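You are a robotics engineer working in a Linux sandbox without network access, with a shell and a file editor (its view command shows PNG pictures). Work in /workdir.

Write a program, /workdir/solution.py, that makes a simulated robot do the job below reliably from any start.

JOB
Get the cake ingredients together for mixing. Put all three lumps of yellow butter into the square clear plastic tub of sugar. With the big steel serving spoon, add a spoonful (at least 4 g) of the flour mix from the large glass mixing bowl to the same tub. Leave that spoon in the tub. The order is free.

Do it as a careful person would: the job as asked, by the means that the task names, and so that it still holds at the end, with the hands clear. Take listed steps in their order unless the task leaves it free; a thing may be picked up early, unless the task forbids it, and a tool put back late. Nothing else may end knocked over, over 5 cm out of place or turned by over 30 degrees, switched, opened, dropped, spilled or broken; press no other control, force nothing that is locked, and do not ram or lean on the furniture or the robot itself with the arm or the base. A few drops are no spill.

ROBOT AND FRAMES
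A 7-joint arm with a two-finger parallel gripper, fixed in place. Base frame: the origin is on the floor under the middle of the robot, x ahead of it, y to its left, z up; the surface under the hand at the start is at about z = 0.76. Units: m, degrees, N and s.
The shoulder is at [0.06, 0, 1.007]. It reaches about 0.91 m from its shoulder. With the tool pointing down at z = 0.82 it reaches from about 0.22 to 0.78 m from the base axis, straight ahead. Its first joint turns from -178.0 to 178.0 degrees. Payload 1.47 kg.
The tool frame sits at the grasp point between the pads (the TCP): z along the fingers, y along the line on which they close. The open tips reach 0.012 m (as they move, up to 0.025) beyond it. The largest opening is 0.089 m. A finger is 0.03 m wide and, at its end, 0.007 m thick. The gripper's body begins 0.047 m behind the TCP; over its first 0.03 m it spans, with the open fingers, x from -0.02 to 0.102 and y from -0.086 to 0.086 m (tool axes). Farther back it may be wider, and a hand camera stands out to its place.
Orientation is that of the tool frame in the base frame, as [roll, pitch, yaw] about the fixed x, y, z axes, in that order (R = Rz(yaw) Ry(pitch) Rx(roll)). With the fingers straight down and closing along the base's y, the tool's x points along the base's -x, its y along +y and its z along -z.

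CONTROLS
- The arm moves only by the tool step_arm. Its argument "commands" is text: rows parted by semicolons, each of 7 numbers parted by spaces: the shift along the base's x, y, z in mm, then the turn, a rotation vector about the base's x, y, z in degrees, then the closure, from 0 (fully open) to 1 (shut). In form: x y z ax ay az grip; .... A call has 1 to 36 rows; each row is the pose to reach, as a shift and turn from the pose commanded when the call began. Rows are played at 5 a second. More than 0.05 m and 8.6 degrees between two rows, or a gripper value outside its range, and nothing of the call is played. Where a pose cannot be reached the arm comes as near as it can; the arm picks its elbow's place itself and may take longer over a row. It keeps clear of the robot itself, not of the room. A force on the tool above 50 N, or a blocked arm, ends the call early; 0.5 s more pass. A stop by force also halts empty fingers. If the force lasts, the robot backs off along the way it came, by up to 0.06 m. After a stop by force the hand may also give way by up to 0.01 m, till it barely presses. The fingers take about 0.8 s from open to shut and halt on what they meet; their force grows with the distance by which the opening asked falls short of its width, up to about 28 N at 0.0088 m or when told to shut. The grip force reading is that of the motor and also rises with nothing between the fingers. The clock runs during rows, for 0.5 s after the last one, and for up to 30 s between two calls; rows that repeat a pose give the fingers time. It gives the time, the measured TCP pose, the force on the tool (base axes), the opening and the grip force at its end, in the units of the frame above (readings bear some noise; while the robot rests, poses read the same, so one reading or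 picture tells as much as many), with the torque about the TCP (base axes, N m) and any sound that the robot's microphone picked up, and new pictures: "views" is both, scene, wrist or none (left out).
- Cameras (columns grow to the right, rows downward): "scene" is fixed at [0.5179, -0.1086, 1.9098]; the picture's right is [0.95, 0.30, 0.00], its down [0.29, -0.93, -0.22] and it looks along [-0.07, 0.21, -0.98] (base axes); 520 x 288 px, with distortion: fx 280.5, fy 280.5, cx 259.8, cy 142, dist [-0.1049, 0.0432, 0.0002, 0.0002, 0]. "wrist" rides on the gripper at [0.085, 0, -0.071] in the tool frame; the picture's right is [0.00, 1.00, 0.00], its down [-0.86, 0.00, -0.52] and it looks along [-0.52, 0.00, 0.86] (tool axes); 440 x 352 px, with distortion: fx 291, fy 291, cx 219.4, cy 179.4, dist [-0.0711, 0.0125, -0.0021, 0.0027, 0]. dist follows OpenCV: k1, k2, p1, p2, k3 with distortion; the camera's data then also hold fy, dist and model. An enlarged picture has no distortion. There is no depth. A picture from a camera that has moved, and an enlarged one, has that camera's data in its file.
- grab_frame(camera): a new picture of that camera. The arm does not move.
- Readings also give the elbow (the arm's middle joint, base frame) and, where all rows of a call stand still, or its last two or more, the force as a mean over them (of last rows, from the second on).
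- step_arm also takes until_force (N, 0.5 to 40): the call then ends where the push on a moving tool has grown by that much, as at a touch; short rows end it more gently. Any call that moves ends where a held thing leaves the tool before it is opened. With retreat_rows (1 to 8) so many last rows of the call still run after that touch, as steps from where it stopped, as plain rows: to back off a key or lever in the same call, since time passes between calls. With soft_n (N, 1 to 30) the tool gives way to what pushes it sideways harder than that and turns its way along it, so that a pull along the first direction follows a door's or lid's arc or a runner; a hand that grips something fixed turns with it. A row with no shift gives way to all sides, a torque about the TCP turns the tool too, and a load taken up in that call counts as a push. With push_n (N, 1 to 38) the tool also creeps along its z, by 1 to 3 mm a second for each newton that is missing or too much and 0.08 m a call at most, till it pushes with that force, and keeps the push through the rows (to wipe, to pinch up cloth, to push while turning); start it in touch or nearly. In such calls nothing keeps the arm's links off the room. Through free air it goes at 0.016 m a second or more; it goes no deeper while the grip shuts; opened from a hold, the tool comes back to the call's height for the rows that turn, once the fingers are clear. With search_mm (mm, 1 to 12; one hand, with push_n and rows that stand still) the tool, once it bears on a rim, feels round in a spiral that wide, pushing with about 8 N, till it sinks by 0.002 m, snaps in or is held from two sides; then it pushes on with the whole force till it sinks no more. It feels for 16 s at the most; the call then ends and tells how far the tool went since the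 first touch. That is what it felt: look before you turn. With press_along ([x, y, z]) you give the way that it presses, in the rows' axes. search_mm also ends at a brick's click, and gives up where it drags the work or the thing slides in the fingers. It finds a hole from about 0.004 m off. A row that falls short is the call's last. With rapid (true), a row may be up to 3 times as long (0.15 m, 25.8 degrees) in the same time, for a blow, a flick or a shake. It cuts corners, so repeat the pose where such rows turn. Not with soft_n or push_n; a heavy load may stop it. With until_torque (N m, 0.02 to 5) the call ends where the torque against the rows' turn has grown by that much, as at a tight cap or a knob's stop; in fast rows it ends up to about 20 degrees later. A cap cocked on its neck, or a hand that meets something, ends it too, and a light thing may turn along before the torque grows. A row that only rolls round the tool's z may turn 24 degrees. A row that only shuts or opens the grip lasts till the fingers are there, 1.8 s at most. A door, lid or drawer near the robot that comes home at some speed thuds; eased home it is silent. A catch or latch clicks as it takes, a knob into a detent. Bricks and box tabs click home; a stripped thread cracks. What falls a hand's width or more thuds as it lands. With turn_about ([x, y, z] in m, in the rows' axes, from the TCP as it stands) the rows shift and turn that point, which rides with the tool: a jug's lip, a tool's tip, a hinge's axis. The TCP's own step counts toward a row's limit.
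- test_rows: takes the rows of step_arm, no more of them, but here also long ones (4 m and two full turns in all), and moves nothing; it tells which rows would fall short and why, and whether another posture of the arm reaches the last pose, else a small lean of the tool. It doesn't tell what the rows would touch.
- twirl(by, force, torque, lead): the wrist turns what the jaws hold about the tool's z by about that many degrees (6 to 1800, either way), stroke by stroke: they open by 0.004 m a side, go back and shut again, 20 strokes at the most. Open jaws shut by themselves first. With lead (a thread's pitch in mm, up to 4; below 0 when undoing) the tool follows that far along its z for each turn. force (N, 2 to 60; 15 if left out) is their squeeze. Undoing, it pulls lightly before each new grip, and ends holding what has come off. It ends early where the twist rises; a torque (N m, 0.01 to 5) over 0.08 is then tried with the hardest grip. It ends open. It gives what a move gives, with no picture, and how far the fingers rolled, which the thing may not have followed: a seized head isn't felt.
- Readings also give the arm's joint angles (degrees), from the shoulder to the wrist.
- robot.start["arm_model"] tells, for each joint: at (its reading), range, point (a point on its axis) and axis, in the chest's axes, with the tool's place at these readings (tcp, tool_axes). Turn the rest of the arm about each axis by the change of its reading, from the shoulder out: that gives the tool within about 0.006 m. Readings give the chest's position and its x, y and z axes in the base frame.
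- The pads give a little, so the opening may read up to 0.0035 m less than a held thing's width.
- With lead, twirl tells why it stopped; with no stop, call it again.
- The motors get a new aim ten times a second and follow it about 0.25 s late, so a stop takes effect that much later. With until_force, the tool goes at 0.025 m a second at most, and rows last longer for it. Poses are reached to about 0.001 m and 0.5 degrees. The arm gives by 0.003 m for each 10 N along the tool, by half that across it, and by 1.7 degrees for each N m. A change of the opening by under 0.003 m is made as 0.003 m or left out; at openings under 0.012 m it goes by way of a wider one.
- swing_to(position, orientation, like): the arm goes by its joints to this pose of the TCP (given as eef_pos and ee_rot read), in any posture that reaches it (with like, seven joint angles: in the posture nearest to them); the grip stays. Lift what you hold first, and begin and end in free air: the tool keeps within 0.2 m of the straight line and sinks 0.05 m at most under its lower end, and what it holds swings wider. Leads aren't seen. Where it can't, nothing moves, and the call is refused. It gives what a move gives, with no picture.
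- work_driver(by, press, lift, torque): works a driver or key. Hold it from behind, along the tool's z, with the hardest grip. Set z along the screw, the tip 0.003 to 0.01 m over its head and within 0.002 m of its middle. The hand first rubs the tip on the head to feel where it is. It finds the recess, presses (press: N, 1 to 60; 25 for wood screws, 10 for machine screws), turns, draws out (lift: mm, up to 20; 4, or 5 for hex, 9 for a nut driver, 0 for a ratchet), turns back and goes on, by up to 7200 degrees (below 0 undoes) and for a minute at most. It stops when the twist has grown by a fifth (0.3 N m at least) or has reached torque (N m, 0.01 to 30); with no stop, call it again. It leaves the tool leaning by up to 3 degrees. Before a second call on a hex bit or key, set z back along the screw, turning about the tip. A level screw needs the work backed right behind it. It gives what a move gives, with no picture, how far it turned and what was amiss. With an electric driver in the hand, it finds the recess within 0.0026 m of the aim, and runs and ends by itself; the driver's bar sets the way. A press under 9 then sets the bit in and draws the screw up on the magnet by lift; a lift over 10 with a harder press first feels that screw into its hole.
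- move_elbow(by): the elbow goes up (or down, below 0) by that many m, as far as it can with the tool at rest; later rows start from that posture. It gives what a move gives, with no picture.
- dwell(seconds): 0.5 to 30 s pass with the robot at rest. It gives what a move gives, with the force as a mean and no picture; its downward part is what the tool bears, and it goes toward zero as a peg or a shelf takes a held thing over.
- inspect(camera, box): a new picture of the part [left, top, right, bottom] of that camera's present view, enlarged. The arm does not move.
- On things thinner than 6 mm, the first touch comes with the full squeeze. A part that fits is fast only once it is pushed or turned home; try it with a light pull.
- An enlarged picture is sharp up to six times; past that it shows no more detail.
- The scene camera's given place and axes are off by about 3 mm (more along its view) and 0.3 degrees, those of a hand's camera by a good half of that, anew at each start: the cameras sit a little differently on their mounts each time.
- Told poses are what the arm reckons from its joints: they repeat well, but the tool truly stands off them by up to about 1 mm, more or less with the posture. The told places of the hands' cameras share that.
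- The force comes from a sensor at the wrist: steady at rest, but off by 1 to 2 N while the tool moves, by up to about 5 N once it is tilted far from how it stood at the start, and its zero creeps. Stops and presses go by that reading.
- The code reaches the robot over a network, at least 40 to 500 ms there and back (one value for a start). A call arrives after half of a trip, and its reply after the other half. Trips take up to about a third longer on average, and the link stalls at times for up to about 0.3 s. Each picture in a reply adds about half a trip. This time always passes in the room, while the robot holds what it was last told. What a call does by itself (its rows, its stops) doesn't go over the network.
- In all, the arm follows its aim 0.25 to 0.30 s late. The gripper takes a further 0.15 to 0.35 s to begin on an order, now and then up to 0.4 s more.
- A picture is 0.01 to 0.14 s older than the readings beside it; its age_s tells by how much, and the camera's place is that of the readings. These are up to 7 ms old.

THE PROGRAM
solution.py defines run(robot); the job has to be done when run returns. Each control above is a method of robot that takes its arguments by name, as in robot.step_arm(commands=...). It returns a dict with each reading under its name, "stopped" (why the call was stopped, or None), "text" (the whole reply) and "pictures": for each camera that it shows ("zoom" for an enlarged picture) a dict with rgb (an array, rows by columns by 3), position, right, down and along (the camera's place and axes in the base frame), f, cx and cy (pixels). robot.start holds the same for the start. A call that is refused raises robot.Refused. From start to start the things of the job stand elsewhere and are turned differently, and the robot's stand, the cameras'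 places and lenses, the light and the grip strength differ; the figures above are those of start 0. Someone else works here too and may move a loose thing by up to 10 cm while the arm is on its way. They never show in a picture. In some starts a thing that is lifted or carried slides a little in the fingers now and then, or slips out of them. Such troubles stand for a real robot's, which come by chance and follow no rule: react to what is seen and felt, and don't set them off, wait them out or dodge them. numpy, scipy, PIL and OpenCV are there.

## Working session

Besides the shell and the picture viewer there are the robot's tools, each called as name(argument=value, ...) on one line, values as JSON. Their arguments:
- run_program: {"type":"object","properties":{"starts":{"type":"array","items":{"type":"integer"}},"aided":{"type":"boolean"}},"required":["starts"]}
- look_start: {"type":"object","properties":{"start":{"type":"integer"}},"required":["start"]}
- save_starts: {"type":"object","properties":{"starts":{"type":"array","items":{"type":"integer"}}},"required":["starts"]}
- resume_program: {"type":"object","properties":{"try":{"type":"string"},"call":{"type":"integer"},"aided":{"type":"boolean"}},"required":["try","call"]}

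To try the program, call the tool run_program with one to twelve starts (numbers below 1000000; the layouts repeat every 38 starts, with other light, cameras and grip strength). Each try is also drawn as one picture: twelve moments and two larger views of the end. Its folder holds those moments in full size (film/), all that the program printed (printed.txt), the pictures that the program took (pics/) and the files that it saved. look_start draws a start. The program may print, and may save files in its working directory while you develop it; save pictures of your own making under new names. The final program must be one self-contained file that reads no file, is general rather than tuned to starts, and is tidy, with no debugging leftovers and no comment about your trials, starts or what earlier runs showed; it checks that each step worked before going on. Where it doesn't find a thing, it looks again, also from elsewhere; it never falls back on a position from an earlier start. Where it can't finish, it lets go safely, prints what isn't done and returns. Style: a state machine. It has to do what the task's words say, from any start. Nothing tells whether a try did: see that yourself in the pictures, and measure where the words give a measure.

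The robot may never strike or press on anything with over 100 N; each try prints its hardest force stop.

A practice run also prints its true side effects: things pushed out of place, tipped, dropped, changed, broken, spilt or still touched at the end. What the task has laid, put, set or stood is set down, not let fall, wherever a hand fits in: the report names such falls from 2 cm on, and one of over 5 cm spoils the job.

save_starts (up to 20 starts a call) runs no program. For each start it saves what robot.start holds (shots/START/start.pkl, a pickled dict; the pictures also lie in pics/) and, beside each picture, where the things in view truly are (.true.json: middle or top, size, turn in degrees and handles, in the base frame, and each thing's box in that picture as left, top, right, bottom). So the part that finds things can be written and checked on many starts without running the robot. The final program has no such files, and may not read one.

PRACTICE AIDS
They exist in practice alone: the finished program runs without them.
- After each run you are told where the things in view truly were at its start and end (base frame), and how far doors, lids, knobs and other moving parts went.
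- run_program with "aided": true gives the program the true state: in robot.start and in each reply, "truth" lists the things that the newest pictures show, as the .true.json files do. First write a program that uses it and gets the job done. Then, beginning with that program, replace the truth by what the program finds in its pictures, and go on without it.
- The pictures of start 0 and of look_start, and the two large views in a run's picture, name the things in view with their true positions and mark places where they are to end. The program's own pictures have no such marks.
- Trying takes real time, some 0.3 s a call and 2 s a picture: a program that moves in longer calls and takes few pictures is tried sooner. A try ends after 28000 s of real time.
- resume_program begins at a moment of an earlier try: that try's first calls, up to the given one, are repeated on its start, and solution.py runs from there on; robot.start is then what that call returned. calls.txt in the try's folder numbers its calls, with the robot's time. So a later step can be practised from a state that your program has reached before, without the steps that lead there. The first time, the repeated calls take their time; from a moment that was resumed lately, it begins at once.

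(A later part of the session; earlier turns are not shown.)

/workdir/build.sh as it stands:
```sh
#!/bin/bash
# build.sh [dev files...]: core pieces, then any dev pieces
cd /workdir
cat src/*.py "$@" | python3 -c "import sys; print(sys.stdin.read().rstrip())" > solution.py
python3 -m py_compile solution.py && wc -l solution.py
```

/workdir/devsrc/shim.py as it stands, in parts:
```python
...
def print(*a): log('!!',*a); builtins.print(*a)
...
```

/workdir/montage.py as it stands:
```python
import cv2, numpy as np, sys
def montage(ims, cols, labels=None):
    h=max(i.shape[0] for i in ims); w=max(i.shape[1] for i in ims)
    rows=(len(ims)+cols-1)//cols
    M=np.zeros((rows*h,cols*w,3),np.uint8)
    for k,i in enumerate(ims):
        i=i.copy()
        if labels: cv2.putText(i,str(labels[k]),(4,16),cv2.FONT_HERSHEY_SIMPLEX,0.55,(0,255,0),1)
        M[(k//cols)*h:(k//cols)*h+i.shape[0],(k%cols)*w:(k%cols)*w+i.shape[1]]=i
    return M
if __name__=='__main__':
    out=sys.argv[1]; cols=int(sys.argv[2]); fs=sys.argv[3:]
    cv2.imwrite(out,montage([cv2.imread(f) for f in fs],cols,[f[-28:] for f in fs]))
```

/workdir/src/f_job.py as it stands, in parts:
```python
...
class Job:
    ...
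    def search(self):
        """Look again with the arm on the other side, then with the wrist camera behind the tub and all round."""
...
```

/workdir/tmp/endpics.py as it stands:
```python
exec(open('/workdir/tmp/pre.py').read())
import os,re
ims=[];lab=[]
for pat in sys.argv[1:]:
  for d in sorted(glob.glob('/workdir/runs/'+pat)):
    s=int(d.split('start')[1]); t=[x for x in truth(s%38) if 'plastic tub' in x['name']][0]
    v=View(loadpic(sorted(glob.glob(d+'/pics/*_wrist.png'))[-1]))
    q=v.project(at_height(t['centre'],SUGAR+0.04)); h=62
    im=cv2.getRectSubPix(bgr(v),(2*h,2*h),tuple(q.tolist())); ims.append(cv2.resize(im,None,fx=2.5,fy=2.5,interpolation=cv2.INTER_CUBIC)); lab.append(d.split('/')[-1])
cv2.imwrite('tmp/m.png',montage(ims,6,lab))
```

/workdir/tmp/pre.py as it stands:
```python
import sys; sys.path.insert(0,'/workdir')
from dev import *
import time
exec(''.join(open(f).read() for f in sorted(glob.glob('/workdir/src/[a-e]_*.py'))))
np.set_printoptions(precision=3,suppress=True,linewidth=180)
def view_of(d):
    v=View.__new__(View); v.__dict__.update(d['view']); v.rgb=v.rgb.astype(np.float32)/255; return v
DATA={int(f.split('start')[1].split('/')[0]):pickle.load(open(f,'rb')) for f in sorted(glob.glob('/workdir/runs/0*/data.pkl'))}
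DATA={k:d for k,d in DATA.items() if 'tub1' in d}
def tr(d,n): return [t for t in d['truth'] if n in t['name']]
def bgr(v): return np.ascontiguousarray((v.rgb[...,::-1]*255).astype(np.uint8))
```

```bash
cd /workdir && grep -A1 -E "STATE|!!" runs/056_start200/log.txt | cut -c1-330 | head -30; grep -- "->" runs/056_start200/log.txt | cut -c1-420; python3 - <<'E'
import cv2,glob
from montage import montage
n=sorted(glob.glob('runs/056_start200/pics/*wrist.png'))[-8:]
cv2.imwrite('tmp/m.png',montage([cv2.imread(k) for k in n],4,[k[-13:] for k in n]))
E
```

```text
STATE survey cpu 1.8
  1 step_arm t245.7 p[0.2353, -0.3817, 1.1007] rot[-179.7, -10.0, -65.4] F[0.0, 0.2, 0.6] gap 0.0887 sq 0.0 ask 0.0888 q[-65, -19, 0, 117, 0, 72, 0] 
--
STATE size_up_lump cpu 5.1
  6 step_arm t257.1 p[0.6984, 0.36, 1.0106] rot[-179.8, -20.1, 29.9] F[-0.2, 0.0, -0.1] gap 0.0887 sq 0.0 ask 0.0888 q[10, 43, 35, 60, -27, 63, 11] 
--
STATE grip_lump cpu 15.3
  13 step_arm t274.6 p[0.7139, 0.3832, 0.849] rot[-180.0, -35.1, 24.7] F[0.0, 0.5, -0.7] gap 0.0609 sq 0.1 ask 0.0605 q[0, 56, 44, 80, -70, 32, 47] 
--
STATE carry_lump cpu 15.6
  38 step_arm t319.5 p[0.5098, 0.1947, 0.99] rot[179.7, -10.1, 10.1] F[0.1, 0.9, -0.7] gap 0.0333 sq 8.0 ask 0.0303 q[-73, 19, 105, 119, -26, 59, 33] 
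--
STATE release_lump cpu 18.5
  40 step_arm t323.6 p[0.4778, 0.1923, 0.9515] rot[180.0, 10.1, 7.9] F[-0.1, -0.1, -0.7] gap 0.0333 sq 7.6 ask 0.0303 q[-45, 23, 78, 110, -18, 76, 31] 
--
STATE survey cpu 19.8
  45 step_arm t337.1 p[0.2348, -0.3811, 1.0995] rot[-179.8, -10.0, -65.3] F[-0.4, 0.3, 0.5] gap 0.0449 sq 0.0 ask 0.0443 q[-160, 50, 126, 114, -44, 90, 36] 
--
!! Not done. Not known to be in the tub: a spoonful of flour, the spoon.
   -> (Tub(centre=array([0.498, 0.192, 0.902]), yaw=np.float64(-35.22303761653484)), array([ 0.707, -0.014,  0.866]), array([0.72 , 0.38 , 0.784]), 128)
   -> (Lump(centre=array([0.714, 0.383, 0.79 ]), yaw=np.float64(114.58760216481222), half=(np.float64(0.01824650396399978), np.float64(0.027623570079874878), np.float64(0.02983345568626487))), Grip(pose=Pose(p=array([0.714, 0.383, 0.795]), heading=np.float64(384.5876021648122), lean=np.float64(35.0)), entry=Pose(p=array([0.714, 0.383, 0.85 ]), heading=np.float64(384.5876021648122), lean=np.float64(35.0)), width=np.fl
   -> 
   -> Tub(centre=array([0.494, 0.195, 0.902]), yaw=np.float64(-37.37546770603859))
   -> 
   -> (Tub(centre=array([0.498, 0.192, 0.902]), yaw=np.float64(-35.02496870504953)), array([ 0.707, -0.014,  0.866]), None, 181)
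```

View /workdir/tmp/m.png

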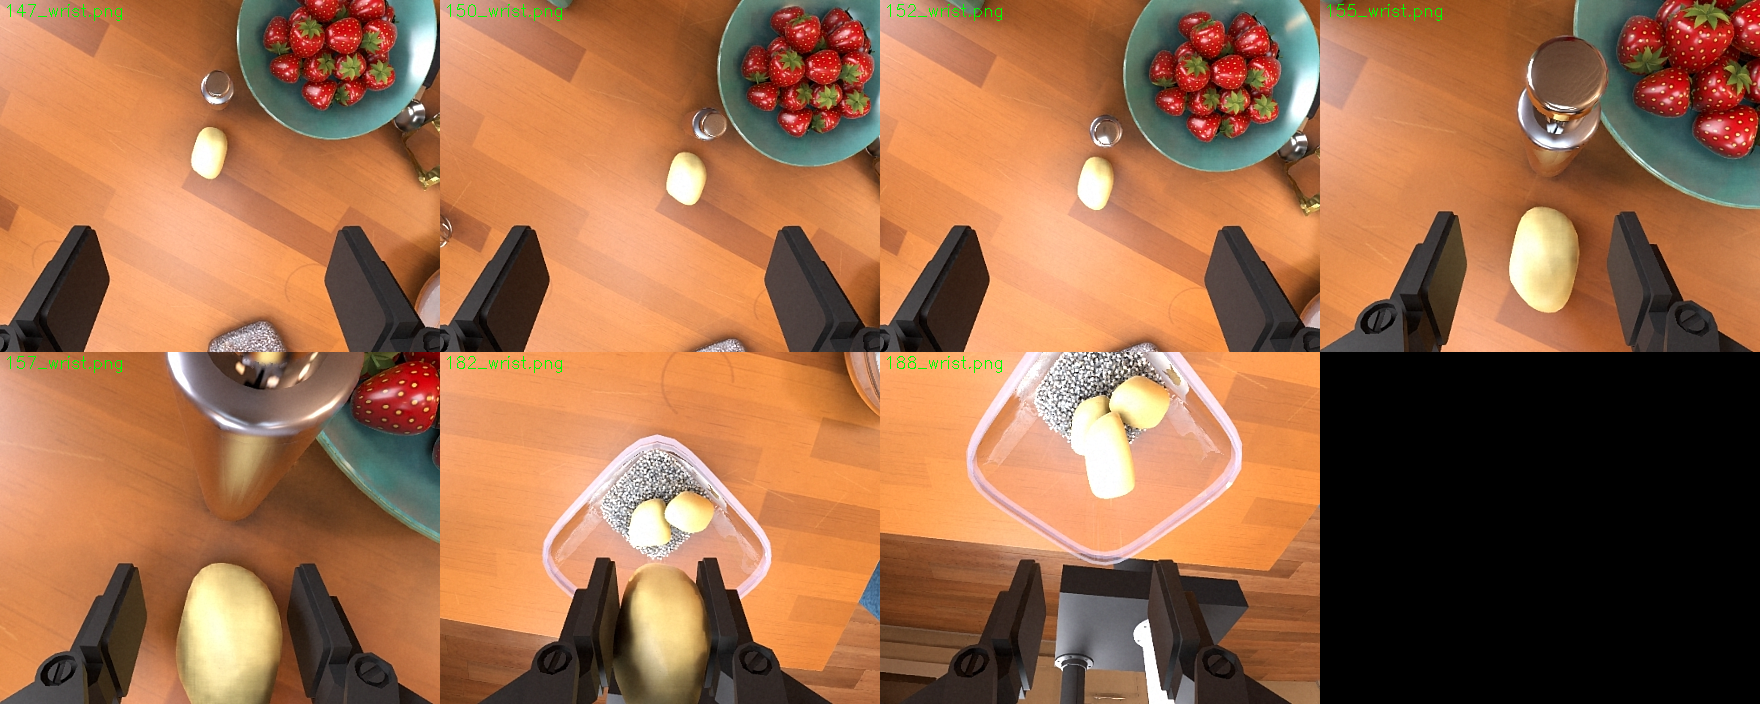

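```bash
cd /workdir && ./build.sh devsrc/shim.py
```

```text
1691 solution.py
```

run_program(starts=[210,211,212,213,214,215,216,217,218,219,220,221])

```text
start 210: the program ran to its end; ended at 370 s after 169 calls; force stops 0; side effects: none; picture: runs/057_start210/film.png
truly, at the start (base frame, m): butter piece middle [0.283, 0.268, 0.784], turned 93.0 degrees; clear plastic tub middle [0.478, 0.186, 0.831], turned -76.0 degrees; butter piece middle [0.422, 0.44, 0.789], turned 33.0 degrees; butter piece middle [0.65, 0.421, 0.782], turned -106.0 degrees; steel serving spoon middle [0.702, -0.01, 0.833], turned -173.0 degrees; large glass mixing bowl middle [0.654, -0.017, 0.813], turned -90.0 degrees
truly, at the end (base frame, m): butter piece middle [0.457, 0.153, 0.799], turned 35.0 degrees; clear plastic tub middle [0.478, 0.186, 0.831], turned -76.0 degrees; butter piece middle [0.491, 0.209, 0.794], turned -124.0 degrees; butter piece middle [0.5, 0.161, 0.799], turned 22.0 degrees; steel serving spoon middle [0.508, 0.17, 0.869], turned 152.0 degrees; large glass mixing bowl middle [0.654, -0.017, 0.813], turned -90.0 degrees; salt mill plunger middle [0.718, 0.401, 0.878], slid to -0.0 (shut 0.0, open 0.016); baking powder lid middle [0.794, 0.052, 0.857], turned -105.0 degrees; steel salt mill middle [0.718, 0.401, 0.812], turned -90.0 degrees
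truly, parts that move: salt mill plunger slides from 0 (shut) to 16 (open) mm: -0 at the start, -0 to -0 on the way, -0 at the end
Done: the butter, a spoonful of flour and the spoon are in the tub.

start 211: the program ran to its end; ended at 428 s after 193 calls; force stops 0; side effects: none; picture: runs/057_start211/film.png
truly, at the start (base frame, m): butter piece middle [0.37, 0.245, 0.784], turned -41.0 degrees; clear plastic tub middle [0.534, 0.093, 0.831], turned 81.0 degrees; butter piece middle [0.622, 0.308, 0.789], turned -146.0 degrees; butter piece middle [0.601, 0.215, 0.782], turned -129.0 degrees; steel serving spoon middle [0.752, -0.11, 0.833], turned -173.0 degrees; large glass mixing bowl middle [0.704, -0.117, 0.813], turned -90.0 degrees
truly, at the end (base frame, m): butter piece middle [0.537, 0.072, 0.792], turned -154.0 degrees; clear plastic tub middle [0.534, 0.093, 0.831], turned 81.0 degrees; butter piece middle [0.54, 0.117, 0.798], turned -127.0 degrees; butter piece middle [0.567, 0.084, 0.814], turned -152.0 degrees; steel serving spoon middle [0.561, 0.112, 0.867], turned -146.0 degrees; large glass mixing bowl middle [0.704, -0.117, 0.813], turned -90.0 degrees; salt mill plunger middle [0.768, 0.301, 0.878], slid to -0.0 (shut 0.0, open 0.016); baking powder lid middle [0.844, -0.048, 0.857], turned -105.0 degrees; steel salt mill middle [0.768, 0.301, 0.812], turned -90.0 degrees
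truly, parts that move: salt mill plunger slides from 0 (shut) to 16 (open) mm: -0 at the start, -0 to -0 on the way, -0 at the end
grip_lump: the held thing slipped
Done: the butter, a spoonful of flour and the spoon are in the tub.

start 212: the program ran to its end; ended at 353 s after 166 calls; force stops 0; side effects: none; picture: runs/057_start212/film.png
truly, at the start (base frame, m): butter piece middle [0.673, 0.06, 0.784], turned 131.0 degrees; clear plastic tub middle [0.541, -0.009, 0.831], turned -7.0 degrees; butter piece middle [0.277, 0.234, 0.789], turned 139.0 degrees; butter piece middle [0.707, 0.339, 0.782], turned 119.0 degrees; steel serving spoon middle [0.702, -0.26, 0.833], turned -173.0 degrees; large glass mixing bowl middle [0.654, -0.267, 0.813], turned -90.0 degrees
truly, at the end (base frame, m): butter piece middle [0.563, -0.034, 0.802], turned 42.0 degrees; clear plastic tub middle [0.54, -0.01, 0.831], turned -6.0 degrees; butter piece middle [0.546, -0.002, 0.803], turned 139.0 degrees; butter piece middle [0.524, 0.021, 0.801], turned 63.0 degrees; steel serving spoon middle [0.568, 0.013, 0.873], turned -141.0 degrees; large glass mixing bowl middle [0.654, -0.267, 0.813], turned -90.0 degrees; salt mill plunger middle [0.718, 0.15, 0.878], slid to -0.0 (shut 0.0, open 0.016); steel salt mill middle [0.718, 0.15, 0.812], turned -90.0 degrees; baking powder lid middle [0.794, -0.198, 0.857], turned -105.0 degrees; strawberry middle [0.776, 0.06, 0.781], turned 8.0 degrees; strawberry middle [0.797, 0.028, 0.78], turned -134.0 degrees; strawberry middle [0.794, 0.078, 0.784], turned 71.0 degrees; strawberry middle [0.78, 0.104, 0.781], turned 33.0 degrees; strawberry middle [0.817, 0.014, 0.788], turned -168.0 degrees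; strawberry middle [0.806, 0.101, 0.797], turned -40.0 degrees; strawberry middle [0.814, 0.049, 0.784], turned -62.0 degrees
truly, parts that move: salt mill plunger slides from 0 (shut) to 16 (open) mm: -0 at the start, -0 to -0 on the way, -0 at the end
grip_lump: the lump is no longer where it was seen
Done: the butter, a spoonful of flour and the spoon are in the tub.

start 213: the program ran to its end; ended at 302 s after 140 calls; force stops 0; side effects: none; picture: runs/057_start213/film.png
truly, at the start (base frame, m): butter piece middle [0.543, 0.556, 0.784], turned -29.0 degrees; clear plastic tub middle [0.584, 0.232, 0.831], turned -60.0 degrees; butter piece middle [0.396, 0.499, 0.789], turned 174.0 degrees; butter piece middle [0.474, 0.513, 0.782], turned 125.0 degrees; steel serving spoon middle [0.702, -0.01, 0.833], turned -173.0 degrees; large glass mixing bowl middle [0.654, -0.017, 0.813], turned -90.0 degrees
truly, at the end (base frame, m): butter piece middle [0.588, 0.266, 0.822], turned 15.0 degrees; clear plastic tub middle [0.585, 0.231, 0.831], turned -60.0 degrees; butter piece middle [0.618, 0.227, 0.806], turned 87.0 degrees; butter piece middle [0.57, 0.237, 0.788], turned 80.0 degrees; steel serving spoon middle [0.593, 0.261, 0.863], turned -107.0 degrees; large glass mixing bowl middle [0.654, -0.017, 0.813], turned -90.0 degrees; salt mill plunger middle [0.718, 0.4, 0.878], slid to -0.0 (shut 0.0, open 0.016); steel salt mill middle [0.718, 0.4, 0.812], turned -90.0 degrees; baking powder lid middle [0.794, 0.052, 0.857], turned -105.0 degrees; strawberry middle [0.776, 0.31, 0.781], turned 8.0 degrees; strawberry middle [0.797, 0.278, 0.78], turned -134.0 degrees; strawberry middle [0.817, 0.264, 0.788],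 turned -168.0 degrees; strawberry middle [0.794, 0.328, 0.784], turned 71.0 degrees; strawberry middle [0.807, 0.351, 0.797], turned -40.0 degrees; strawberry middle [0.78, 0.354, 0.781], turned 33.0 degrees; strawberry middle [0.827, 0.325, 0.804], turned 44.0 degrees
truly, parts that move: salt mill plunger slides from 0 (shut) to 16 (open) mm: -0 at the start, -0 to -0 on the way, -0 at the end; kitchen scale tare button slides from 0 (shut) to 2 (open) mm: -0 at the start, -0 to -0 on the way, -0 at the end
Done: the butter, a spoonful of flour and the spoon are in the tub.

start 214: the program ran to its end; ended at 318 s after 159 calls; force stops 0; side effects: none; picture: runs/057_start214/film.png
truly, at the start (base frame, m): butter piece middle [0.341, 0.056, 0.784], turned -122.0 degrees; clear plastic tub middle [0.595, 0.137, 0.831], turned 166.0 degrees; butter piece middle [0.467, 0.323, 0.789], turned 178.0 degrees; butter piece middle [0.448, 0.14, 0.782], turned 43.0 degrees; steel serving spoon middle [0.702, -0.11, 0.833], turned -173.0 degrees; large glass mixing bowl middle [0.654, -0.117, 0.813], turned -90.0 degrees; small steel whisk middle [0.45, 0.6, 0.783], turned -90.0 degrees
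truly, at the end (base frame, m): butter piece middle [0.611, 0.164, 0.809], turned -155.0 degrees; clear plastic tub middle [0.593, 0.136, 0.831], turned 167.0 degrees; butter piece middle [0.61, 0.114, 0.797], turned 115.0 degrees; butter piece middle [0.573, 0.147, 0.795], turned 109.0 degrees; steel serving spoon middle [0.624, 0.153, 0.874], turned -149.0 degrees; large glass mixing bowl middle [0.654, -0.117, 0.813], turned -90.0 degrees; salt mill plunger middle [0.718, 0.3, 0.878], slid to -0.0 (shut 0.0, open 0.016); steel salt mill middle [0.718, 0.3, 0.812], turned -90.0 degrees; baking powder lid middle [0.794, -0.048, 0.857], turned -105.0 degrees; strawberry middle [0.776, 0.21, 0.781], turned 8.0 degrees; strawberry middle [0.797, 0.178, 0.78], turned -134.0 degrees; strawberry middle [0.817, 0.164, 0.788], turned -168.0 degrees; strawberry middle [0.794, 0.228, 0.784], turned 71.0 degrees; strawberry middle [0.807, 0.251, 0.797], turned -40.0 degrees; strawberry middle [0.827, 0.225, 0.804], turned 44.0 degrees; strawberry middle [0.814, 0.199, 0.784], turned -62.0 degrees
truly, parts that move: salt mill plunger slides from 0 (shut) to 16 (open) mm: -0 at the start, -0 to -0 on the way, -0 at the end
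grip_lump: the lump is no longer where it was seen
Done: the butter, a spoonful of flour and the spoon are in the tub.

start 215: the program ran to its end; ended at 320 s after 150 calls; force stops 0; side effects: none; picture: runs/057_start215/film.png
truly, at the start (base frame, m): butter piece middle [0.463, 0.477, 0.784], turned -105.0 degrees; clear plastic tub middle [0.496, 0.142, 0.831], turned 95.0 degrees; butter piece middle [0.354, 0.315, 0.789], turned 144.0 degrees; butter piece middle [0.632, 0.31, 0.782], turned 132.0 degrees; steel serving spoon middle [0.702, -0.06, 0.833], turned -173.0 degrees; large glass mixing bowl middle [0.654, -0.067, 0.813], turned -90.0 degrees
truly, at the end (base frame, m): butter piece middle [0.467, 0.157, 0.798], turned 149.0 degrees; clear plastic tub middle [0.496, 0.142, 0.831], turned 95.0 degrees; butter piece middle [0.519, 0.132, 0.797], turned 142.0 degrees; butter piece middle [0.503, 0.173, 0.807], turned 79.0 degrees; steel serving spoon middle [0.517, 0.167, 0.869], turned -130.0 degrees; large glass mixing bowl middle [0.654, -0.067, 0.813], turned -90.0 degrees; salt mill plunger middle [0.718, 0.35, 0.878], slid to -0.0 (shut 0.0, open 0.016); baking powder lid middle [0.794, 0.002, 0.857], turned -105.0 degrees; steel salt mill middle [0.718, 0.35, 0.812], turned -90.0 degrees
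truly, parts that move: salt mill plunger slides from 0 (shut) to 16 (open) mm: -0 at the start, -0 to -0 on the way, -0 at the end
Done: the butter, a spoonful of flour and the spoon are in the tub.

start 216: the program ran to its end; ended at 343 s after 155 calls; force stops 0; side effects: none; picture: runs/057_start216/film.png
truly, at the start (base frame, m): butter piece middle [0.393, 0.075, 0.784], turned -79.0 degrees; clear plastic tub middle [0.597, 0.206, 0.831], turned -175.0 degrees; butter piece middle [0.499, 0.364, 0.789], turned 76.0 degrees; butter piece middle [0.588, 0.524, 0.782], turned 70.0 degrees; steel serving spoon middle [0.702, -0.06, 0.833], turned -173.0 degrees; large glass mixing bowl middle [0.654, -0.067, 0.813], turned -90.0 degrees
truly, at the end (base frame, m): butter piece middle [0.615, 0.232, 0.793], turned -67.0 degrees; clear plastic tub middle [0.598, 0.206, 0.831], turned -175.0 degrees; butter piece middle [0.629, 0.181, 0.809], turned -32.0 degrees; butter piece middle [0.58, 0.204, 0.791], turned 17.0 degrees; steel serving spoon middle [0.62, 0.23, 0.867], turned -130.0 degrees; large glass mixing bowl middle [0.654, -0.067, 0.813], turned -90.0 degrees; salt mill plunger middle [0.718, 0.35, 0.878], slid to -0.0 (shut 0.0, open 0.016); steel salt mill middle [0.718, 0.35, 0.812], turned -90.0 degrees; strawberry middle [0.776, 0.26, 0.781], turned 8.0 degrees; baking powder lid middle [0.794, 0.002, 0.857], turned -105.0 degrees; strawberry middle [0.797, 0.228, 0.78], turned -134.0 degrees; strawberry middle [0.794, 0.278, 0.784], turned 71.0 degrees; strawberry middle [0.807, 0.301, 0.797], turned -40.0 degrees; strawberry middle [0.78, 0.304, 0.781], turned 33.0 degrees; strawberry middle [0.817, 0.214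, 0.788], turned -168.0 degrees; strawberry middle [0.827, 0.275, 0.804], turned 44.0 degrees
truly, parts that move: salt mill plunger slides from 0 (shut) to 16 (open) mm: -0 at the start, -0 to -0 on the way, -0 at the end; kitchen scale tare button slides from 0 (shut) to 2 (open) mm: -0 at the start, -0 to -0 on the way, -0 at the end
Done: the butter, a spoonful of flour and the spoon are in the tub.

start 217: the program ran to its end; ended at 355 s after 162 calls; force stops 0; side effects: none; picture: runs/057_start217/film.png
truly, at the start (base frame, m): butter piece middle [0.552, 0.388, 0.784], turned 87.0 degrees; clear plastic tub middle [0.427, 0.113, 0.831], turned 1.0 degrees; butter piece middle [0.515, 0.445, 0.789], turned 100.0 degrees; butter piece middle [0.429, 0.486, 0.782], turned -180.0 degrees; steel serving spoon middle [0.702, -0.06, 0.833], turned -173.0 degrees; large glass mixing bowl middle [0.654, -0.067, 0.813], turned -90.0 degrees
truly, at the end (base frame, m): butter piece middle [0.405, 0.133, 0.832], turned 12.0 degrees; clear plastic tub middle [0.427, 0.113, 0.831], turned 1.0 degrees; butter piece middle [0.436, 0.107, 0.803], turned -55.0 degrees; butter piece middle [0.416, 0.139, 0.797], turned 125.0 degrees; steel serving spoon middle [0.45, 0.138, 0.87], turned -134.0 degrees; large glass mixing bowl middle [0.654, -0.067, 0.813], turned -90.0 degrees
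truly, parts that move: salt mill plunger slides from 0 (shut) to 16 (open) mm: -0 at the start, -0 to -0 on the way, -0 at the end; kitchen scale tare button slides from 0 (shut) to 2 (open) mm: -0 at the start, -0 to -0 on the way, -0 at the end
Done: the butter, a spoonful of flour and the spoon are in the tub.

start 218: the program ran to its end; ended at 317 s after 150 calls; force stops 0; side effects: none; picture: runs/057_start218/film.png
truly, at the start (base frame, m): butter piece middle [0.45, 0.432, 0.784], turned -29.0 degrees; clear plastic tub middle [0.603, 0.242, 0.831], turned -165.0 degrees; butter piece middle [0.544, 0.56, 0.789], turned 76.0 degrees; butter piece middle [0.628, 0.484, 0.782], turned -174.0 degrees; steel serving spoon middle [0.702, -0.01, 0.833], turned -173.0 degrees; large glass mixing bowl middle [0.654, -0.017, 0.813], turned -90.0 degrees
truly, at the end (base frame, m): butter piece middle [0.641, 0.225, 0.808], turned -156.0 degrees; clear plastic tub middle [0.603, 0.242, 0.831], turned -165.0 degrees; butter piece middle [0.604, 0.257, 0.787], turned 166.0 degrees; butter piece middle [0.576, 0.266, 0.814], turned 96.0 degrees; steel serving spoon middle [0.619, 0.269, 0.866], turned -119.0 degrees; large glass mixing bowl middle [0.654, -0.017, 0.813], turned -90.0 degrees; salt mill plunger middle [0.718, 0.401, 0.878], slid to -0.0 (shut 0.0, open 0.016); steel salt mill middle [0.718, 0.401, 0.812], turned -90.0 degrees; baking powder lid middle [0.794, 0.052, 0.857], turned -105.0 degrees; strawberry middle [0.776, 0.31, 0.781], turned 8.0 degrees; strawberry middle [0.797, 0.278, 0.78], turned -134.0 degrees; strawberry middle [0.794, 0.328, 0.784], turned 71.0 degrees; strawberry middle [0.817, 0.264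, 0.788], turned -168.0 degrees; strawberry middle [0.806, 0.351, 0.797], turned -40.0 degrees; strawberry middle [0.827, 0.325, 0.804], turned 44.0 degrees; strawberry middle [0.78, 0.354, 0.781], turned 33.0 degrees
truly, parts that move: salt mill plunger slides from 0 (shut) to 16 (open) mm: -0 at the start, -0 to -0 on the way, -0 at the end
Done: the butter, a spoonful of flour and the spoon are in the tub.

start 219: the program ran to its end; ended at 372 s after 154 calls; force stops 0; side effects: none; picture: runs/057_start219/film.png
truly, at the start (base frame, m): butter piece middle [0.268, 0.248, 0.784], turned 29.0 degrees; clear plastic tub middle [0.553, 0.233, 0.831], turned 62.0 degrees; butter piece middle [0.509, 0.6, 0.789], turned 172.0 degrees; butter piece middle [0.557, 0.476, 0.782], turned 151.0 degrees; steel serving spoon middle [0.702, -0.01, 0.833], turned -173.0 degrees; large glass mixing bowl middle [0.654, -0.017, 0.813], turned -90.0 degrees
truly, at the end (base frame, m): butter piece middle [0.562, 0.203, 0.809], turned -34.0 degrees; clear plastic tub middle [0.554, 0.233, 0.831], turned 63.0 degrees; butter piece middle [0.549, 0.23, 0.79], turned -62.0 degrees; butter piece middle [0.591, 0.24, 0.801], turned 129.0 degrees; steel serving spoon middle [0.563, 0.202, 0.865], turned 105.0 degrees; large glass mixing bowl middle [0.654, -0.017, 0.813], turned -90.0 degrees; salt mill plunger middle [0.718, 0.4, 0.878], slid to -0.0 (shut 0.0, open 0.016); steel salt mill middle [0.718, 0.4, 0.812], turned -90.0 degrees; baking powder lid middle [0.794, 0.052, 0.857], turned -105.0 degrees; strawberry middle [0.776, 0.31, 0.781], turned 8.0 degrees; strawberry middle [0.797, 0.278, 0.78], turned -134.0 degrees; strawberry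 middle [0.794, 0.328, 0.784], turned 71.0 degrees; strawberry middle [0.817, 0.264, 0.788], turned -168.0 degrees; strawberry middle [0.78, 0.354, 0.781], turned 33.0 degrees; strawberry middle [0.807, 0.351, 0.797], turned -40.0 degrees; strawberry middle [0.814, 0.299, 0.784], turned -62.0 degrees
truly, parts that move: salt mill plunger slides from 0 (shut) to 16 (open) mm: -0 at the start, -0 to -0 on the way, -0 at the end
Done: the butter, a spoonful of flour and the spoon are in the tub.

start 220: the program ran to its end; ended at 480 s after 200 calls; force stops 0; side effects: none; picture: runs/057_start220/film.png
truly, at the start (base frame, m): butter piece middle [0.541, 0.214, 0.784], turned 78.0 degrees; clear plastic tub middle [0.49, 0.051, 0.831], turned 60.0 degrees; butter piece middle [0.656, 0.136, 0.789], turned 166.0 degrees; butter piece middle [0.57, 0.456, 0.782], turned 162.0 degrees; steel serving spoon middle [0.752, -0.11, 0.833], turned -173.0 degrees; large glass mixing bowl middle [0.704, -0.117, 0.813], turned -90.0 degrees
truly, at the end (base frame, m): butter piece middle [0.52, 0.06, 0.795], turned 110.0 degrees; clear plastic tub middle [0.49, 0.051, 0.831], turned 60.0 degrees; butter piece middle [0.496, 0.018, 0.8], turned -139.0 degrees; butter piece middle [0.462, 0.049, 0.797], turned 106.0 degrees; steel serving spoon middle [0.498, 0.02, 0.865], turned 105.0 degrees; large glass mixing bowl middle [0.704, -0.117, 0.813], turned -90.0 degrees; salt mill plunger middle [0.768, 0.3, 0.878], slid to -0.0 (shut 0.0, open 0.016); baking powder lid middle [0.844, -0.048, 0.857], turned -105.0 degrees
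truly, parts that move: salt mill plunger slides from 0 (shut) to 16 (open) mm: -0 at the start, -0 to -0 on the way, -0 at the end
carry_lump: the held thing slipped
Done: the butter, a spoonful of flour and the spoon are in the tub.

start 221: the program ran to its end; ended at 331 s after 148 calls; force stops 0; side effects: none; picture: runs/057_start221/film.png
truly, at the start (base frame, m): butter piece middle [0.123, 0.603, 0.784], turned 51.0 degrees; clear plastic tub middle [0.345, 0.61, 0.831], turned -29.0 degrees; butter piece middle [0.016, 0.876, 0.789], turned -89.0 degrees; butter piece middle [0.076, 0.556, 0.782], turned -152.0 degrees; steel serving spoon middle [0.539, 0.525, 0.833], turned -128.0 degrees; large glass mixing bowl middle [0.51, 0.486, 0.813], turned -45.0 degrees
truly, at the end (base frame, m): butter piece middle [0.376, 0.619, 0.809], turned -25.0 degrees; clear plastic tub middle [0.345, 0.61, 0.831], turned -29.0 degrees; butter piece middle [0.327, 0.636, 0.794], turned 134.0 degrees; butter piece middle [0.348, 0.594, 0.792], turned -67.0 degrees; steel serving spoon middle [0.377, 0.619, 0.87], turned -163.0 degrees; large glass mixing bowl middle [0.51, 0.486, 0.813], turned -45.0 degrees; salt mill plunger middle [0.259, 0.826, 0.878], slid to -0.0 (shut 0.0, open 0.016); baking powder lid middle [0.56, 0.634, 0.857], turned -60.0 degrees; white baking powder tub middle [0.56, 0.634, 0.81], turned -60.0 degrees; steel salt mill middle [0.259, 0.826, 0.812], turned -45.0 degrees; gold butter wrapper middle [0.493, 0.707, 0.788], turned -67.0 degrees; strawberry middle [0.426, 0.8, 0.788], turned -123.0 degrees; strawberry middle [0.364, 0.803, 0.781], turned 53.0 degrees; strawberry middle [0.402, 0.795, 0.78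], turned -89.0 degrees; strawberry middle [0.43, 0.84, 0.804], turned -63.0 degrees; strawberry middle [0.399, 0.823, 0.784], turned -17.0 degrees
truly, parts that move: salt mill plunger slides from 0 (shut) to 16 (open) mm: -0 at the start, -0 to -0 on the way, -0 at the end; kitchen scale tare button slides from 0 (shut) to 2 (open) mm: -0 at the start, -0 to -0 on the way, -0 at the end
Done: the butter, a spoonful of flour and the spoon are in the tub.
```

```bash
cd /workdir; python3 tmp/endpics.py '057*'; for s in 212 214 211 220; do echo == $s; grep -B9 -A3 '!! [gc]' runs/057_start$s/log.txt | cut -c1-200; done
```

```text
== 212
  9 step_arm t20.3 p[0.2493, 0.2542, 1.0104] rot[180.0, -20.1, 47.0] F[0.0, 0.1, 0.0] gap 0.0889 sq 0.1 ask 0.0888 q[47, -50, 7, 156, 4, 54, 3] 
  10 grab_frame wrist
  11 step_arm t22.0 p[0.279, 0.234, 1.0104] rot[180.0, -20.1, 46.9] F[0.0, 0.4, -0.1] gap 0.0889 sq 0.0 ask 0.0888 q[44, -49, 2, 155, 2, 53, -2] 
  12 grab_frame wrist
   -> (Lump(centre=array([0.279, 0.234, 0.789]), yaw=np.float64(52.25284882325353), half=(np.float64(0.02700529543449208), np.float64(0.017364289134396003), np.float64(0.029165719069251448))), Grip(po
STATE grip_lump cpu 14.8
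  13 step_arm t32.5 p[0.2792, 0.2346, 0.8457] rot[180.0, 0.1, 52.2] F[0.0, 0.1, 0.3] gap 0.0589 sq 0.1 ask 0.0587 q[44, -17, 3, 156, 1, 41, -6] 
  14 grab_frame wrist
  15 step_arm t34.3 p[0.2793, 0.2346, 0.8458] rot[180.0, 0.1, 52.2] F[0.1, 0.2, 0.3] gap 0.0589 sq 0.2 ask 0.0587 q[44, -17, 3, 157, 1, 41, -6] 
!! grip_lump: the lump is no longer where it was seen
STATE recover cpu 14.9
  16 dwell t35.9 p[0.2793, 0.2346, 0.8459] rot[180.0, 0.1, 52.2] F[0.09, 0.01, 0.22] M[-0.01, 0.03, 0.0] gap 0.0589 sq 0.0 q[44, -17, 3, 157, 1, 41, -6] 
  17 step_arm t37.4 p[0.2793, 0.2346, 0.8459] rot[180.0, 0.1, 52.2] F[0.1, 0.0, 0.3] gap 0.0698 sq 0.0 ask 0.0699 q[44, -17, 3, 157, 1, 41, -6] 
== 214
  10 step_arm t22.3 p[0.437, 0.3466, 1.0111] rot[-179.9, -20.2, 38.6] F[0.7, -0.2, 0.4] gap 0.0888 sq 0.0 ask 0.0888 q[40, -7, 3, 124, -2, 43, 5] 
  11 grab_frame wrist
  12 step_arm t23.8 p[0.4637, 0.3229, 1.0109] rot[-179.9, -20.1, 38.5] F[0.0, -0.1, 0.1] gap 0.0888 sq 0.1 ask 0.0888 q[38, -6, 1, 123, 0, 43, 0] 
  13 grab_frame wrist
   -> (Lump(centre=array([0.469, 0.322, 0.788]), yaw=np.float64(86.70340860682091), half=(np.float64(0.02602939604988301), np.float64(0.01742960730394316), np.float64(0.028111747733873652))), Grip(pos
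STATE grip_lump cpu 11.3
  14 step_arm t33.7 p[0.4679, 0.3224, 0.8487] rot[-179.9, -14.9, 86.7] F[-0.3, -0.5, 0.1] gap 0.0588 sq 0.0 ask 0.0589 q[36, 13, -1, 124, 21, 35, -68] 
  15 grab_frame wrist
  16 step_arm t35.2 p[0.468, 0.3223, 0.8489] rot[-179.9, -14.9, 86.7] F[-0.3, -0.3, 0.4] gap 0.0588 sq 0.1 ask 0.0589 q[36, 13, -1, 124, 21, 35, -68] 
!! grip_lump: the lump is no longer where it was seen
STATE recover cpu 11.4
  17 dwell t36.8 p[0.468, 0.3223, 0.8489] rot[-179.9, -14.9, 86.7] F[-0.16, -0.35, 0.31] M[0.06, -0.06, -0.01] gap 0.0588 sq 0.0 q[36, 13, -1, 124, 21, 35, -68] 
  18 step_arm t38.0 p[0.468, 0.3223, 0.8489] rot[-179.9, -14.9, 86.7] F[-0.2, -0.4, 0.2] gap 0.0699 sq 0.0 ask 0.0698 q[36, 13, -1, 124, 21, 35, -68] 
== 211
  109 step_arm t241.8 p[0.602, 0.2164, 0.7934] rot[-179.8, 15.3, 41.1] F[0.1, 0.7, 0.2] gap 0.0388 sq 0.0 ask 0.0388 q[1, 50, 33, 78, -29, 76, -2] 
  110 step_arm t243.6 p[0.602, 0.2164, 0.7934] rot[-179.8, 15.3, 41.1] F[0.2, 0.7, 0.2] gap 0.0388 sq 0.0 ask 0.0383 q[1, 50, 33, 78, -29, 76, -2] 
  111 step_arm t245.5 p[0.602, 0.2164, 0.7934] rot[-179.8, 15.3, 41.1] F[0.2, 0.7, 0.2] gap 0.0377 sq 0.1 ask 0.0378 q[1, 50, 33, 78, -29, 76, -2] 
  112 step_arm t247.4 p[0.602, 0.2164, 0.7934] rot[-179.8, 15.3, 41.1] F[0.1, 0.7, 0.2] gap 0.0377 sq 0.1 ask 0.0373 q[1, 50, 33, 78, -29, 76, -2] 
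  113 step_arm t249.2 p[0.602, 0.2164, 0.7934] rot[-179.8, 15.3, 41.1] F[0.1, 0.7, 0.2] gap 0.0367 sq 0.0 ask 0.0368 q[1, 50, 33, 78, -29, 76, -2] 
  114 step_arm t251.4 p[0.602, 0.2164, 0.7934] rot[-179.8, 15.3, 41.1] F[0.2, 0.6, 0.3] gap 0.0364 sq 1.0 ask 0.0363 q[1, 50, 33, 78, -29, 76, -2] 
  115 step_arm t253.6 p[0.602, 0.2164, 0.7935] rot[-179.8, 15.3, 41.1] F[0.1, 0.9, 0.4] gap 0.0343 sq 7.5 ask 0.0318 q[1, 50, 33, 78, -29, 76, -2] 
  116 step_arm t255.4 p[0.6024, 0.2167, 0.8016] rot[-179.8, 15.3, 41.2] F[-0.1, 0.6, -0.2] gap 0.0343 sq 7.3 ask 0.0318 q[1, 50, 33, 77, -29, 77, -2] 
  117 step_arm t257.6 p[0.6017, 0.2168, 0.8492] rot[-179.9, 15.2, 41.2] F[-0.2, 0.5, 0.3] gap 0.0303 sq 0.1 ask 0.0318 q[1, 46, 34, 75, -27, 82, -4] stopped in row 6: the held thing left the tool
!! grip_lump: the held thing slipped
STATE recover cpu 43.0
  118 dwell t259.4 p[0.6017, 0.2168, 0.849] rot[-179.9, 15.2, 41.2] F[-0.21, 0.45, 0.22] M[-0.05, -0.04, 0.0] gap 0.0303 sq 0.1 q[1, 46, 34, 75, -27, 82, -4] 
  119 step_arm t260.9 p[0.6017, 0.2168, 0.849] rot[-179.8, 15.2, 41.2] F[-0.1, 0.5, 0.2] gap 0.0411 sq 0.1 ask 0.0413 q[1, 46, 34, 75, -27, 82, -4] 
== 220
  120 step_arm t284.0 p[0.6594, 0.1375, 0.7901] rot[-179.8, -0.3, 77.3] F[-0.1, -0.2, 0.1] gap 0.0368 sq 0.3 ask 0.0370 q[6, 40, 9, 90, -7, 50, -60] 
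  121 step_arm t286.0 p[0.6594, 0.1376, 0.7902] rot[-179.8, -0.4, 77.3] F[-0.1, -0.2, 0.1] gap 0.0365 sq 0.9 ask 0.0365 q[6, 40, 9, 90, -7, 50, -60] 
  122 step_arm t287.8 p[0.6594, 0.1376, 0.7903] rot[-179.7, -0.3, 77.3] F[-0.3, 0.0, 0.4] gap 0.0352 sq 6.5 ask 0.0320 q[6, 40, 9, 90, -7, 50, -60] 
  123 step_arm t289.8 p[0.6589, 0.1374, 0.7978] rot[-179.8, -0.4, 77.3] F[0.0, -0.5, -0.4] gap 0.0352 sq 6.4 ask 0.0320 q[6, 39, 9, 90, -7, 51, -60] 
  124 step_arm t292.1 p[0.6596, 0.1373, 0.8451] rot[-179.8, -0.4, 77.3] F[0.1, -0.2, -0.8] gap 0.0352 sq 5.9 ask 0.0320 q[5, 35, 10, 88, -6, 57, -61] 
   -> 
STATE carry_lump cpu 41.3
  125 step_arm t296.4 p[0.6005, 0.0986, 0.9892] rot[-180.0, -4.2, 53.2] F[0.1, -0.4, -0.1] gap 0.0317 sq 0.1 ask 0.0320 q[2, 12, 8, 99, 1, 66, -44] stopped in row 8: the held thing left the tool
     >> heard: thud
!! carry_lump: the held thing slipped
STATE recover cpu 43.0
  126 dwell t298.4 p[0.6006, 0.0986, 0.9894] rot[180.0, -4.1, 53.3] F[0.16, -0.44, 0.02] M[0.08, 0.03, 0.01] gap 0.0317 sq 0.0 q[2, 12, 8, 99, 1, 66, -44] 
  127 step_arm t300.0 p[0.6006, 0.0986, 0.9894] rot[180.0, -4.1, 53.3] F[0.0, -0.4, -0.1] gap 0.0422 sq 0.1 ask 0.0427 q[2, 12, 8, 99, 1, 66, -44] 
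```

View /workdir/tmp/m.png

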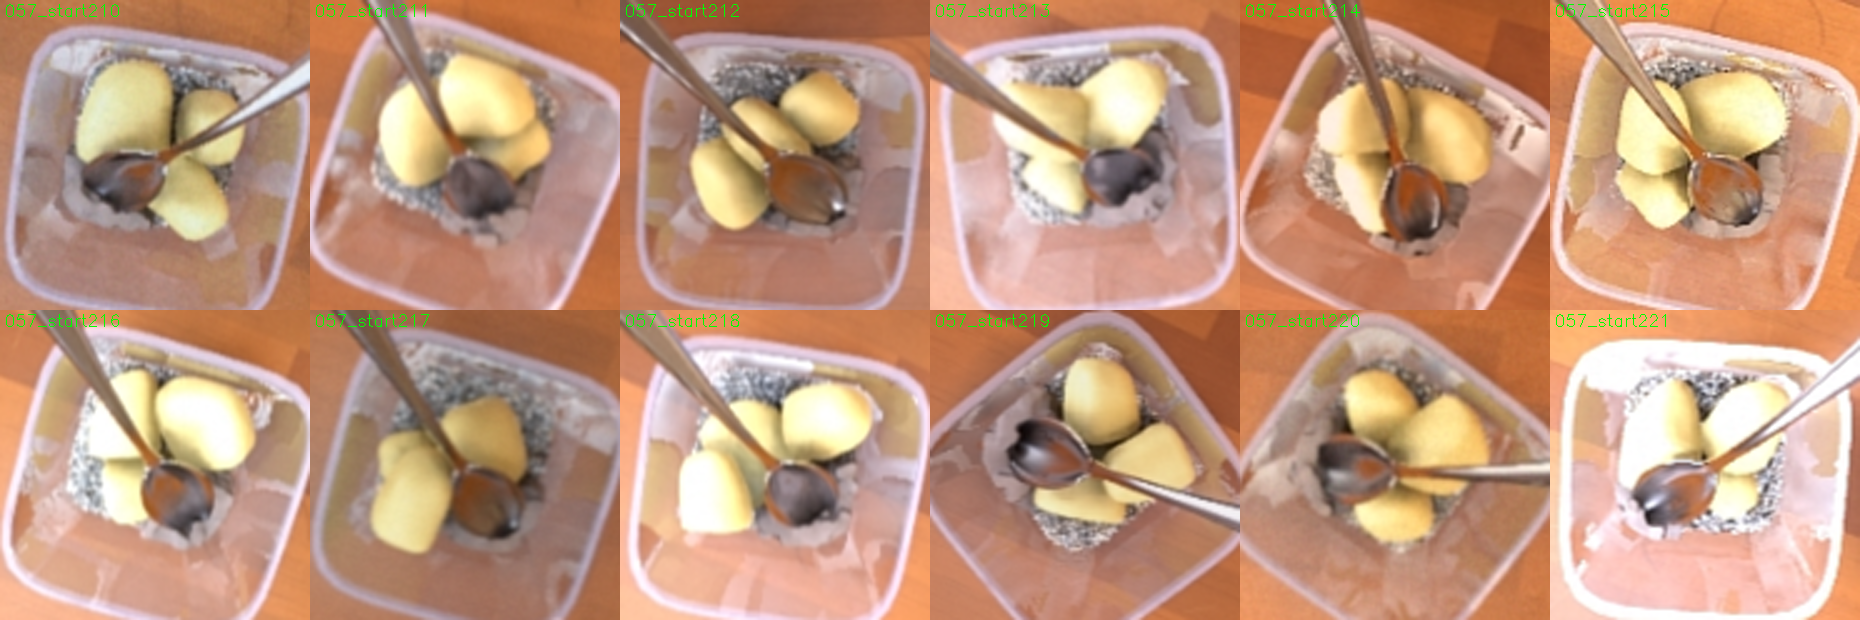

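```bash
cd /workdir && cat > tmp/t_entry.py <<'E'
import cv2,glob,sys,json,numpy as np
sys.path.insert(0,'/workdir')
from montage import montage
ims=[];lab=[]
for s in sys.argv[1:]:
    n=sorted(glob.glob(f'runs/{s}/pics/*wrist.png'))[3:5]
    ims+=[cv2.imread(k) for k in n]; lab+=[s+k[-13:] for k in n]
cv2.imwrite('tmp/m.png',montage(ims,4,lab))
E
python3 tmp/t_entry.py 057_start212 057_start214; grep -h -A0 "Grip(" runs/057*/log.txt | python3 -c "
import sys,re
for l in sys.stdin:
    l=l.replace('np.float64','')
    y=float(re.search(r'yaw=\((.*?)\)',l).group(1)); h=float(re.search(r'heading=\((.*?)\)',l).group(1)); ln=float(re.search(r'lean=\((.*?)\)',l).group(1)); w=float(re.search(r'width=\((.*?)\)',l).group(1))
    print('skew %2.0f lean %3.0f w %.3f'%(abs((h-y+45)%90-45),ln,w),end=' | ')
"
```

```text
skew  0 lean  15 w 0.042 | Traceback (most recent call last):
  File "<string>", line 5, in <module>
    y=float(re.search(r'yaw=\((.*?)\)',l).group(1)); h=float(re.search(r'heading=\((.*?)\)',l).group(1)); ln=float(re.search(r'lean=\((.*?)\)',l).group(1)); w=float(re.search(r'width=\((.*?)\)',l).group(1))
            ^^^^^^^^^^^^^^^^^^^^^^^^^^^^^^^^^^^
AttributeError: 'NoneType' object has no attribute 'group'
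```

View /workdir/tmp/m.png

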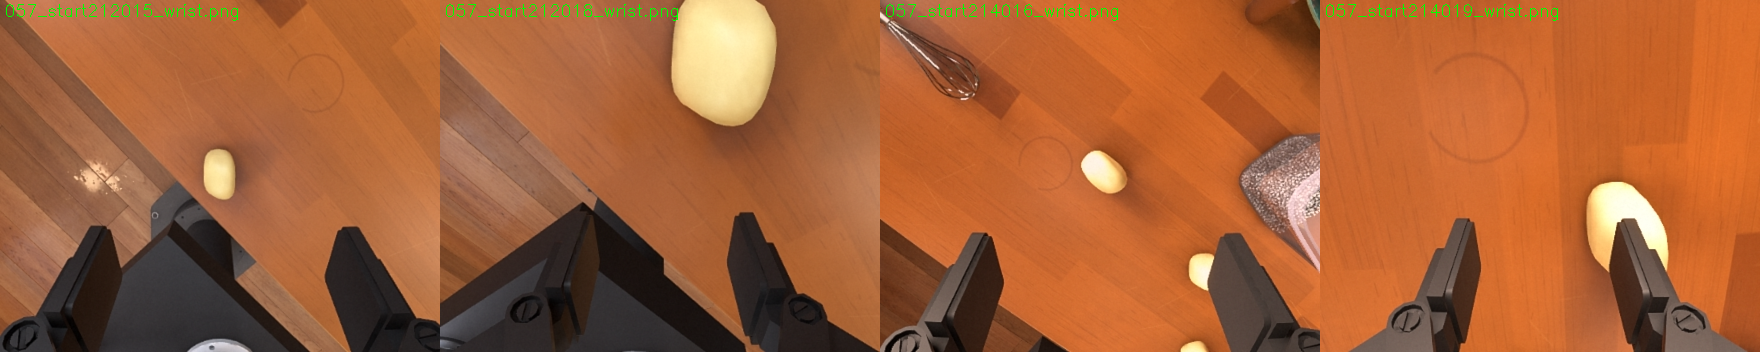

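```bash
cd /workdir && cat runs/0[2-5]*/printed.txt | grep -v "^Done" | cut -c1-110 | sed 's/[0-9.]\+/N/g' | sort | uniq -c | sort -rn | head -40; ls runs | wc -l; grep -l "left the tool" runs/*/log.txt | while read f; do awk -v f=$f '/^STATE/{s=$2} /left the tool/{print f,s}' $f; done | awk '{print $2}' | sort | uniq -c
```

```text
     32 grip_lump: the lump is not between the fingers
     31 size_up_spoon: the spoon is not to be seen in the bowl
     21 carry_spoon: the tub is not under the spoon
     20 size_up_lump: no way was found to grip the lump
     17 Not doneN Not known to be in the tub: a spoonful of flour, the spoonN
     13 carry_lump: the held thing slipped out of the fingers
     12 tilt N
     12 SETTLE N
      8 grip_lump: the held thing slipped out of the fingers
      5 size_up_lump: no lump lies where one was expected
      5 grip_lump: the held thing slipped
      4 release_lump: the held thing slipped out of the fingers
      4 grip_lump: something was in the way as the fingers went round the lump
      4 carry_lump: the held thing slipped
      3 grip_lump: the arm did not reach its pose (it fell short)
      3 Not doneN Not known to be in the tub: N of the lumps of butterN
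      2 time: N
      2 the wrist leant on something, up to N N
      2 search: no more butter that can be taken is to be seen on the table
      2 refill: no flour shows on the spoon
      2 joints allow a turn about the tool's z of: [N, -N]
      2 joint angles: [N, N, -N, N, -N, N, N]
      2 grip_lump: the lump is no longer where it was seen
      2 grip_lump: the fingers met something on their way round the lump
      2 grasp_force: N
      2 finger_gap: N
      2 elbow: [N, N, N]
      2 eef_pos: [N, N, N]
      2 ee_rot: [-N, -N, -N]
      2 chest position: [-N, -N, N]
      2 carry_spoon: the flour is no longer on the spoon
      1 stops so far: N
      1 stopped in row N: the arm was blocked (hand on something outside); the commanded pose is now the measured one
      1 scoop: the held thing slipped out of the fingers
      1 release_lump: the arm did not reach its pose (it fell short)
      1 moment: [N, -N, N]
      1 moment: [-N, -N, N]
      1 hardest press of base, trunk or arm so far: N N
      1 grip_spoon: the fingers met something on their way round the handle
      1 grip_lump: the lump has left the fingers
255
      3 
     21 carry_lump
     28 grip_lump
      4 release_lump
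      1 scoop
```

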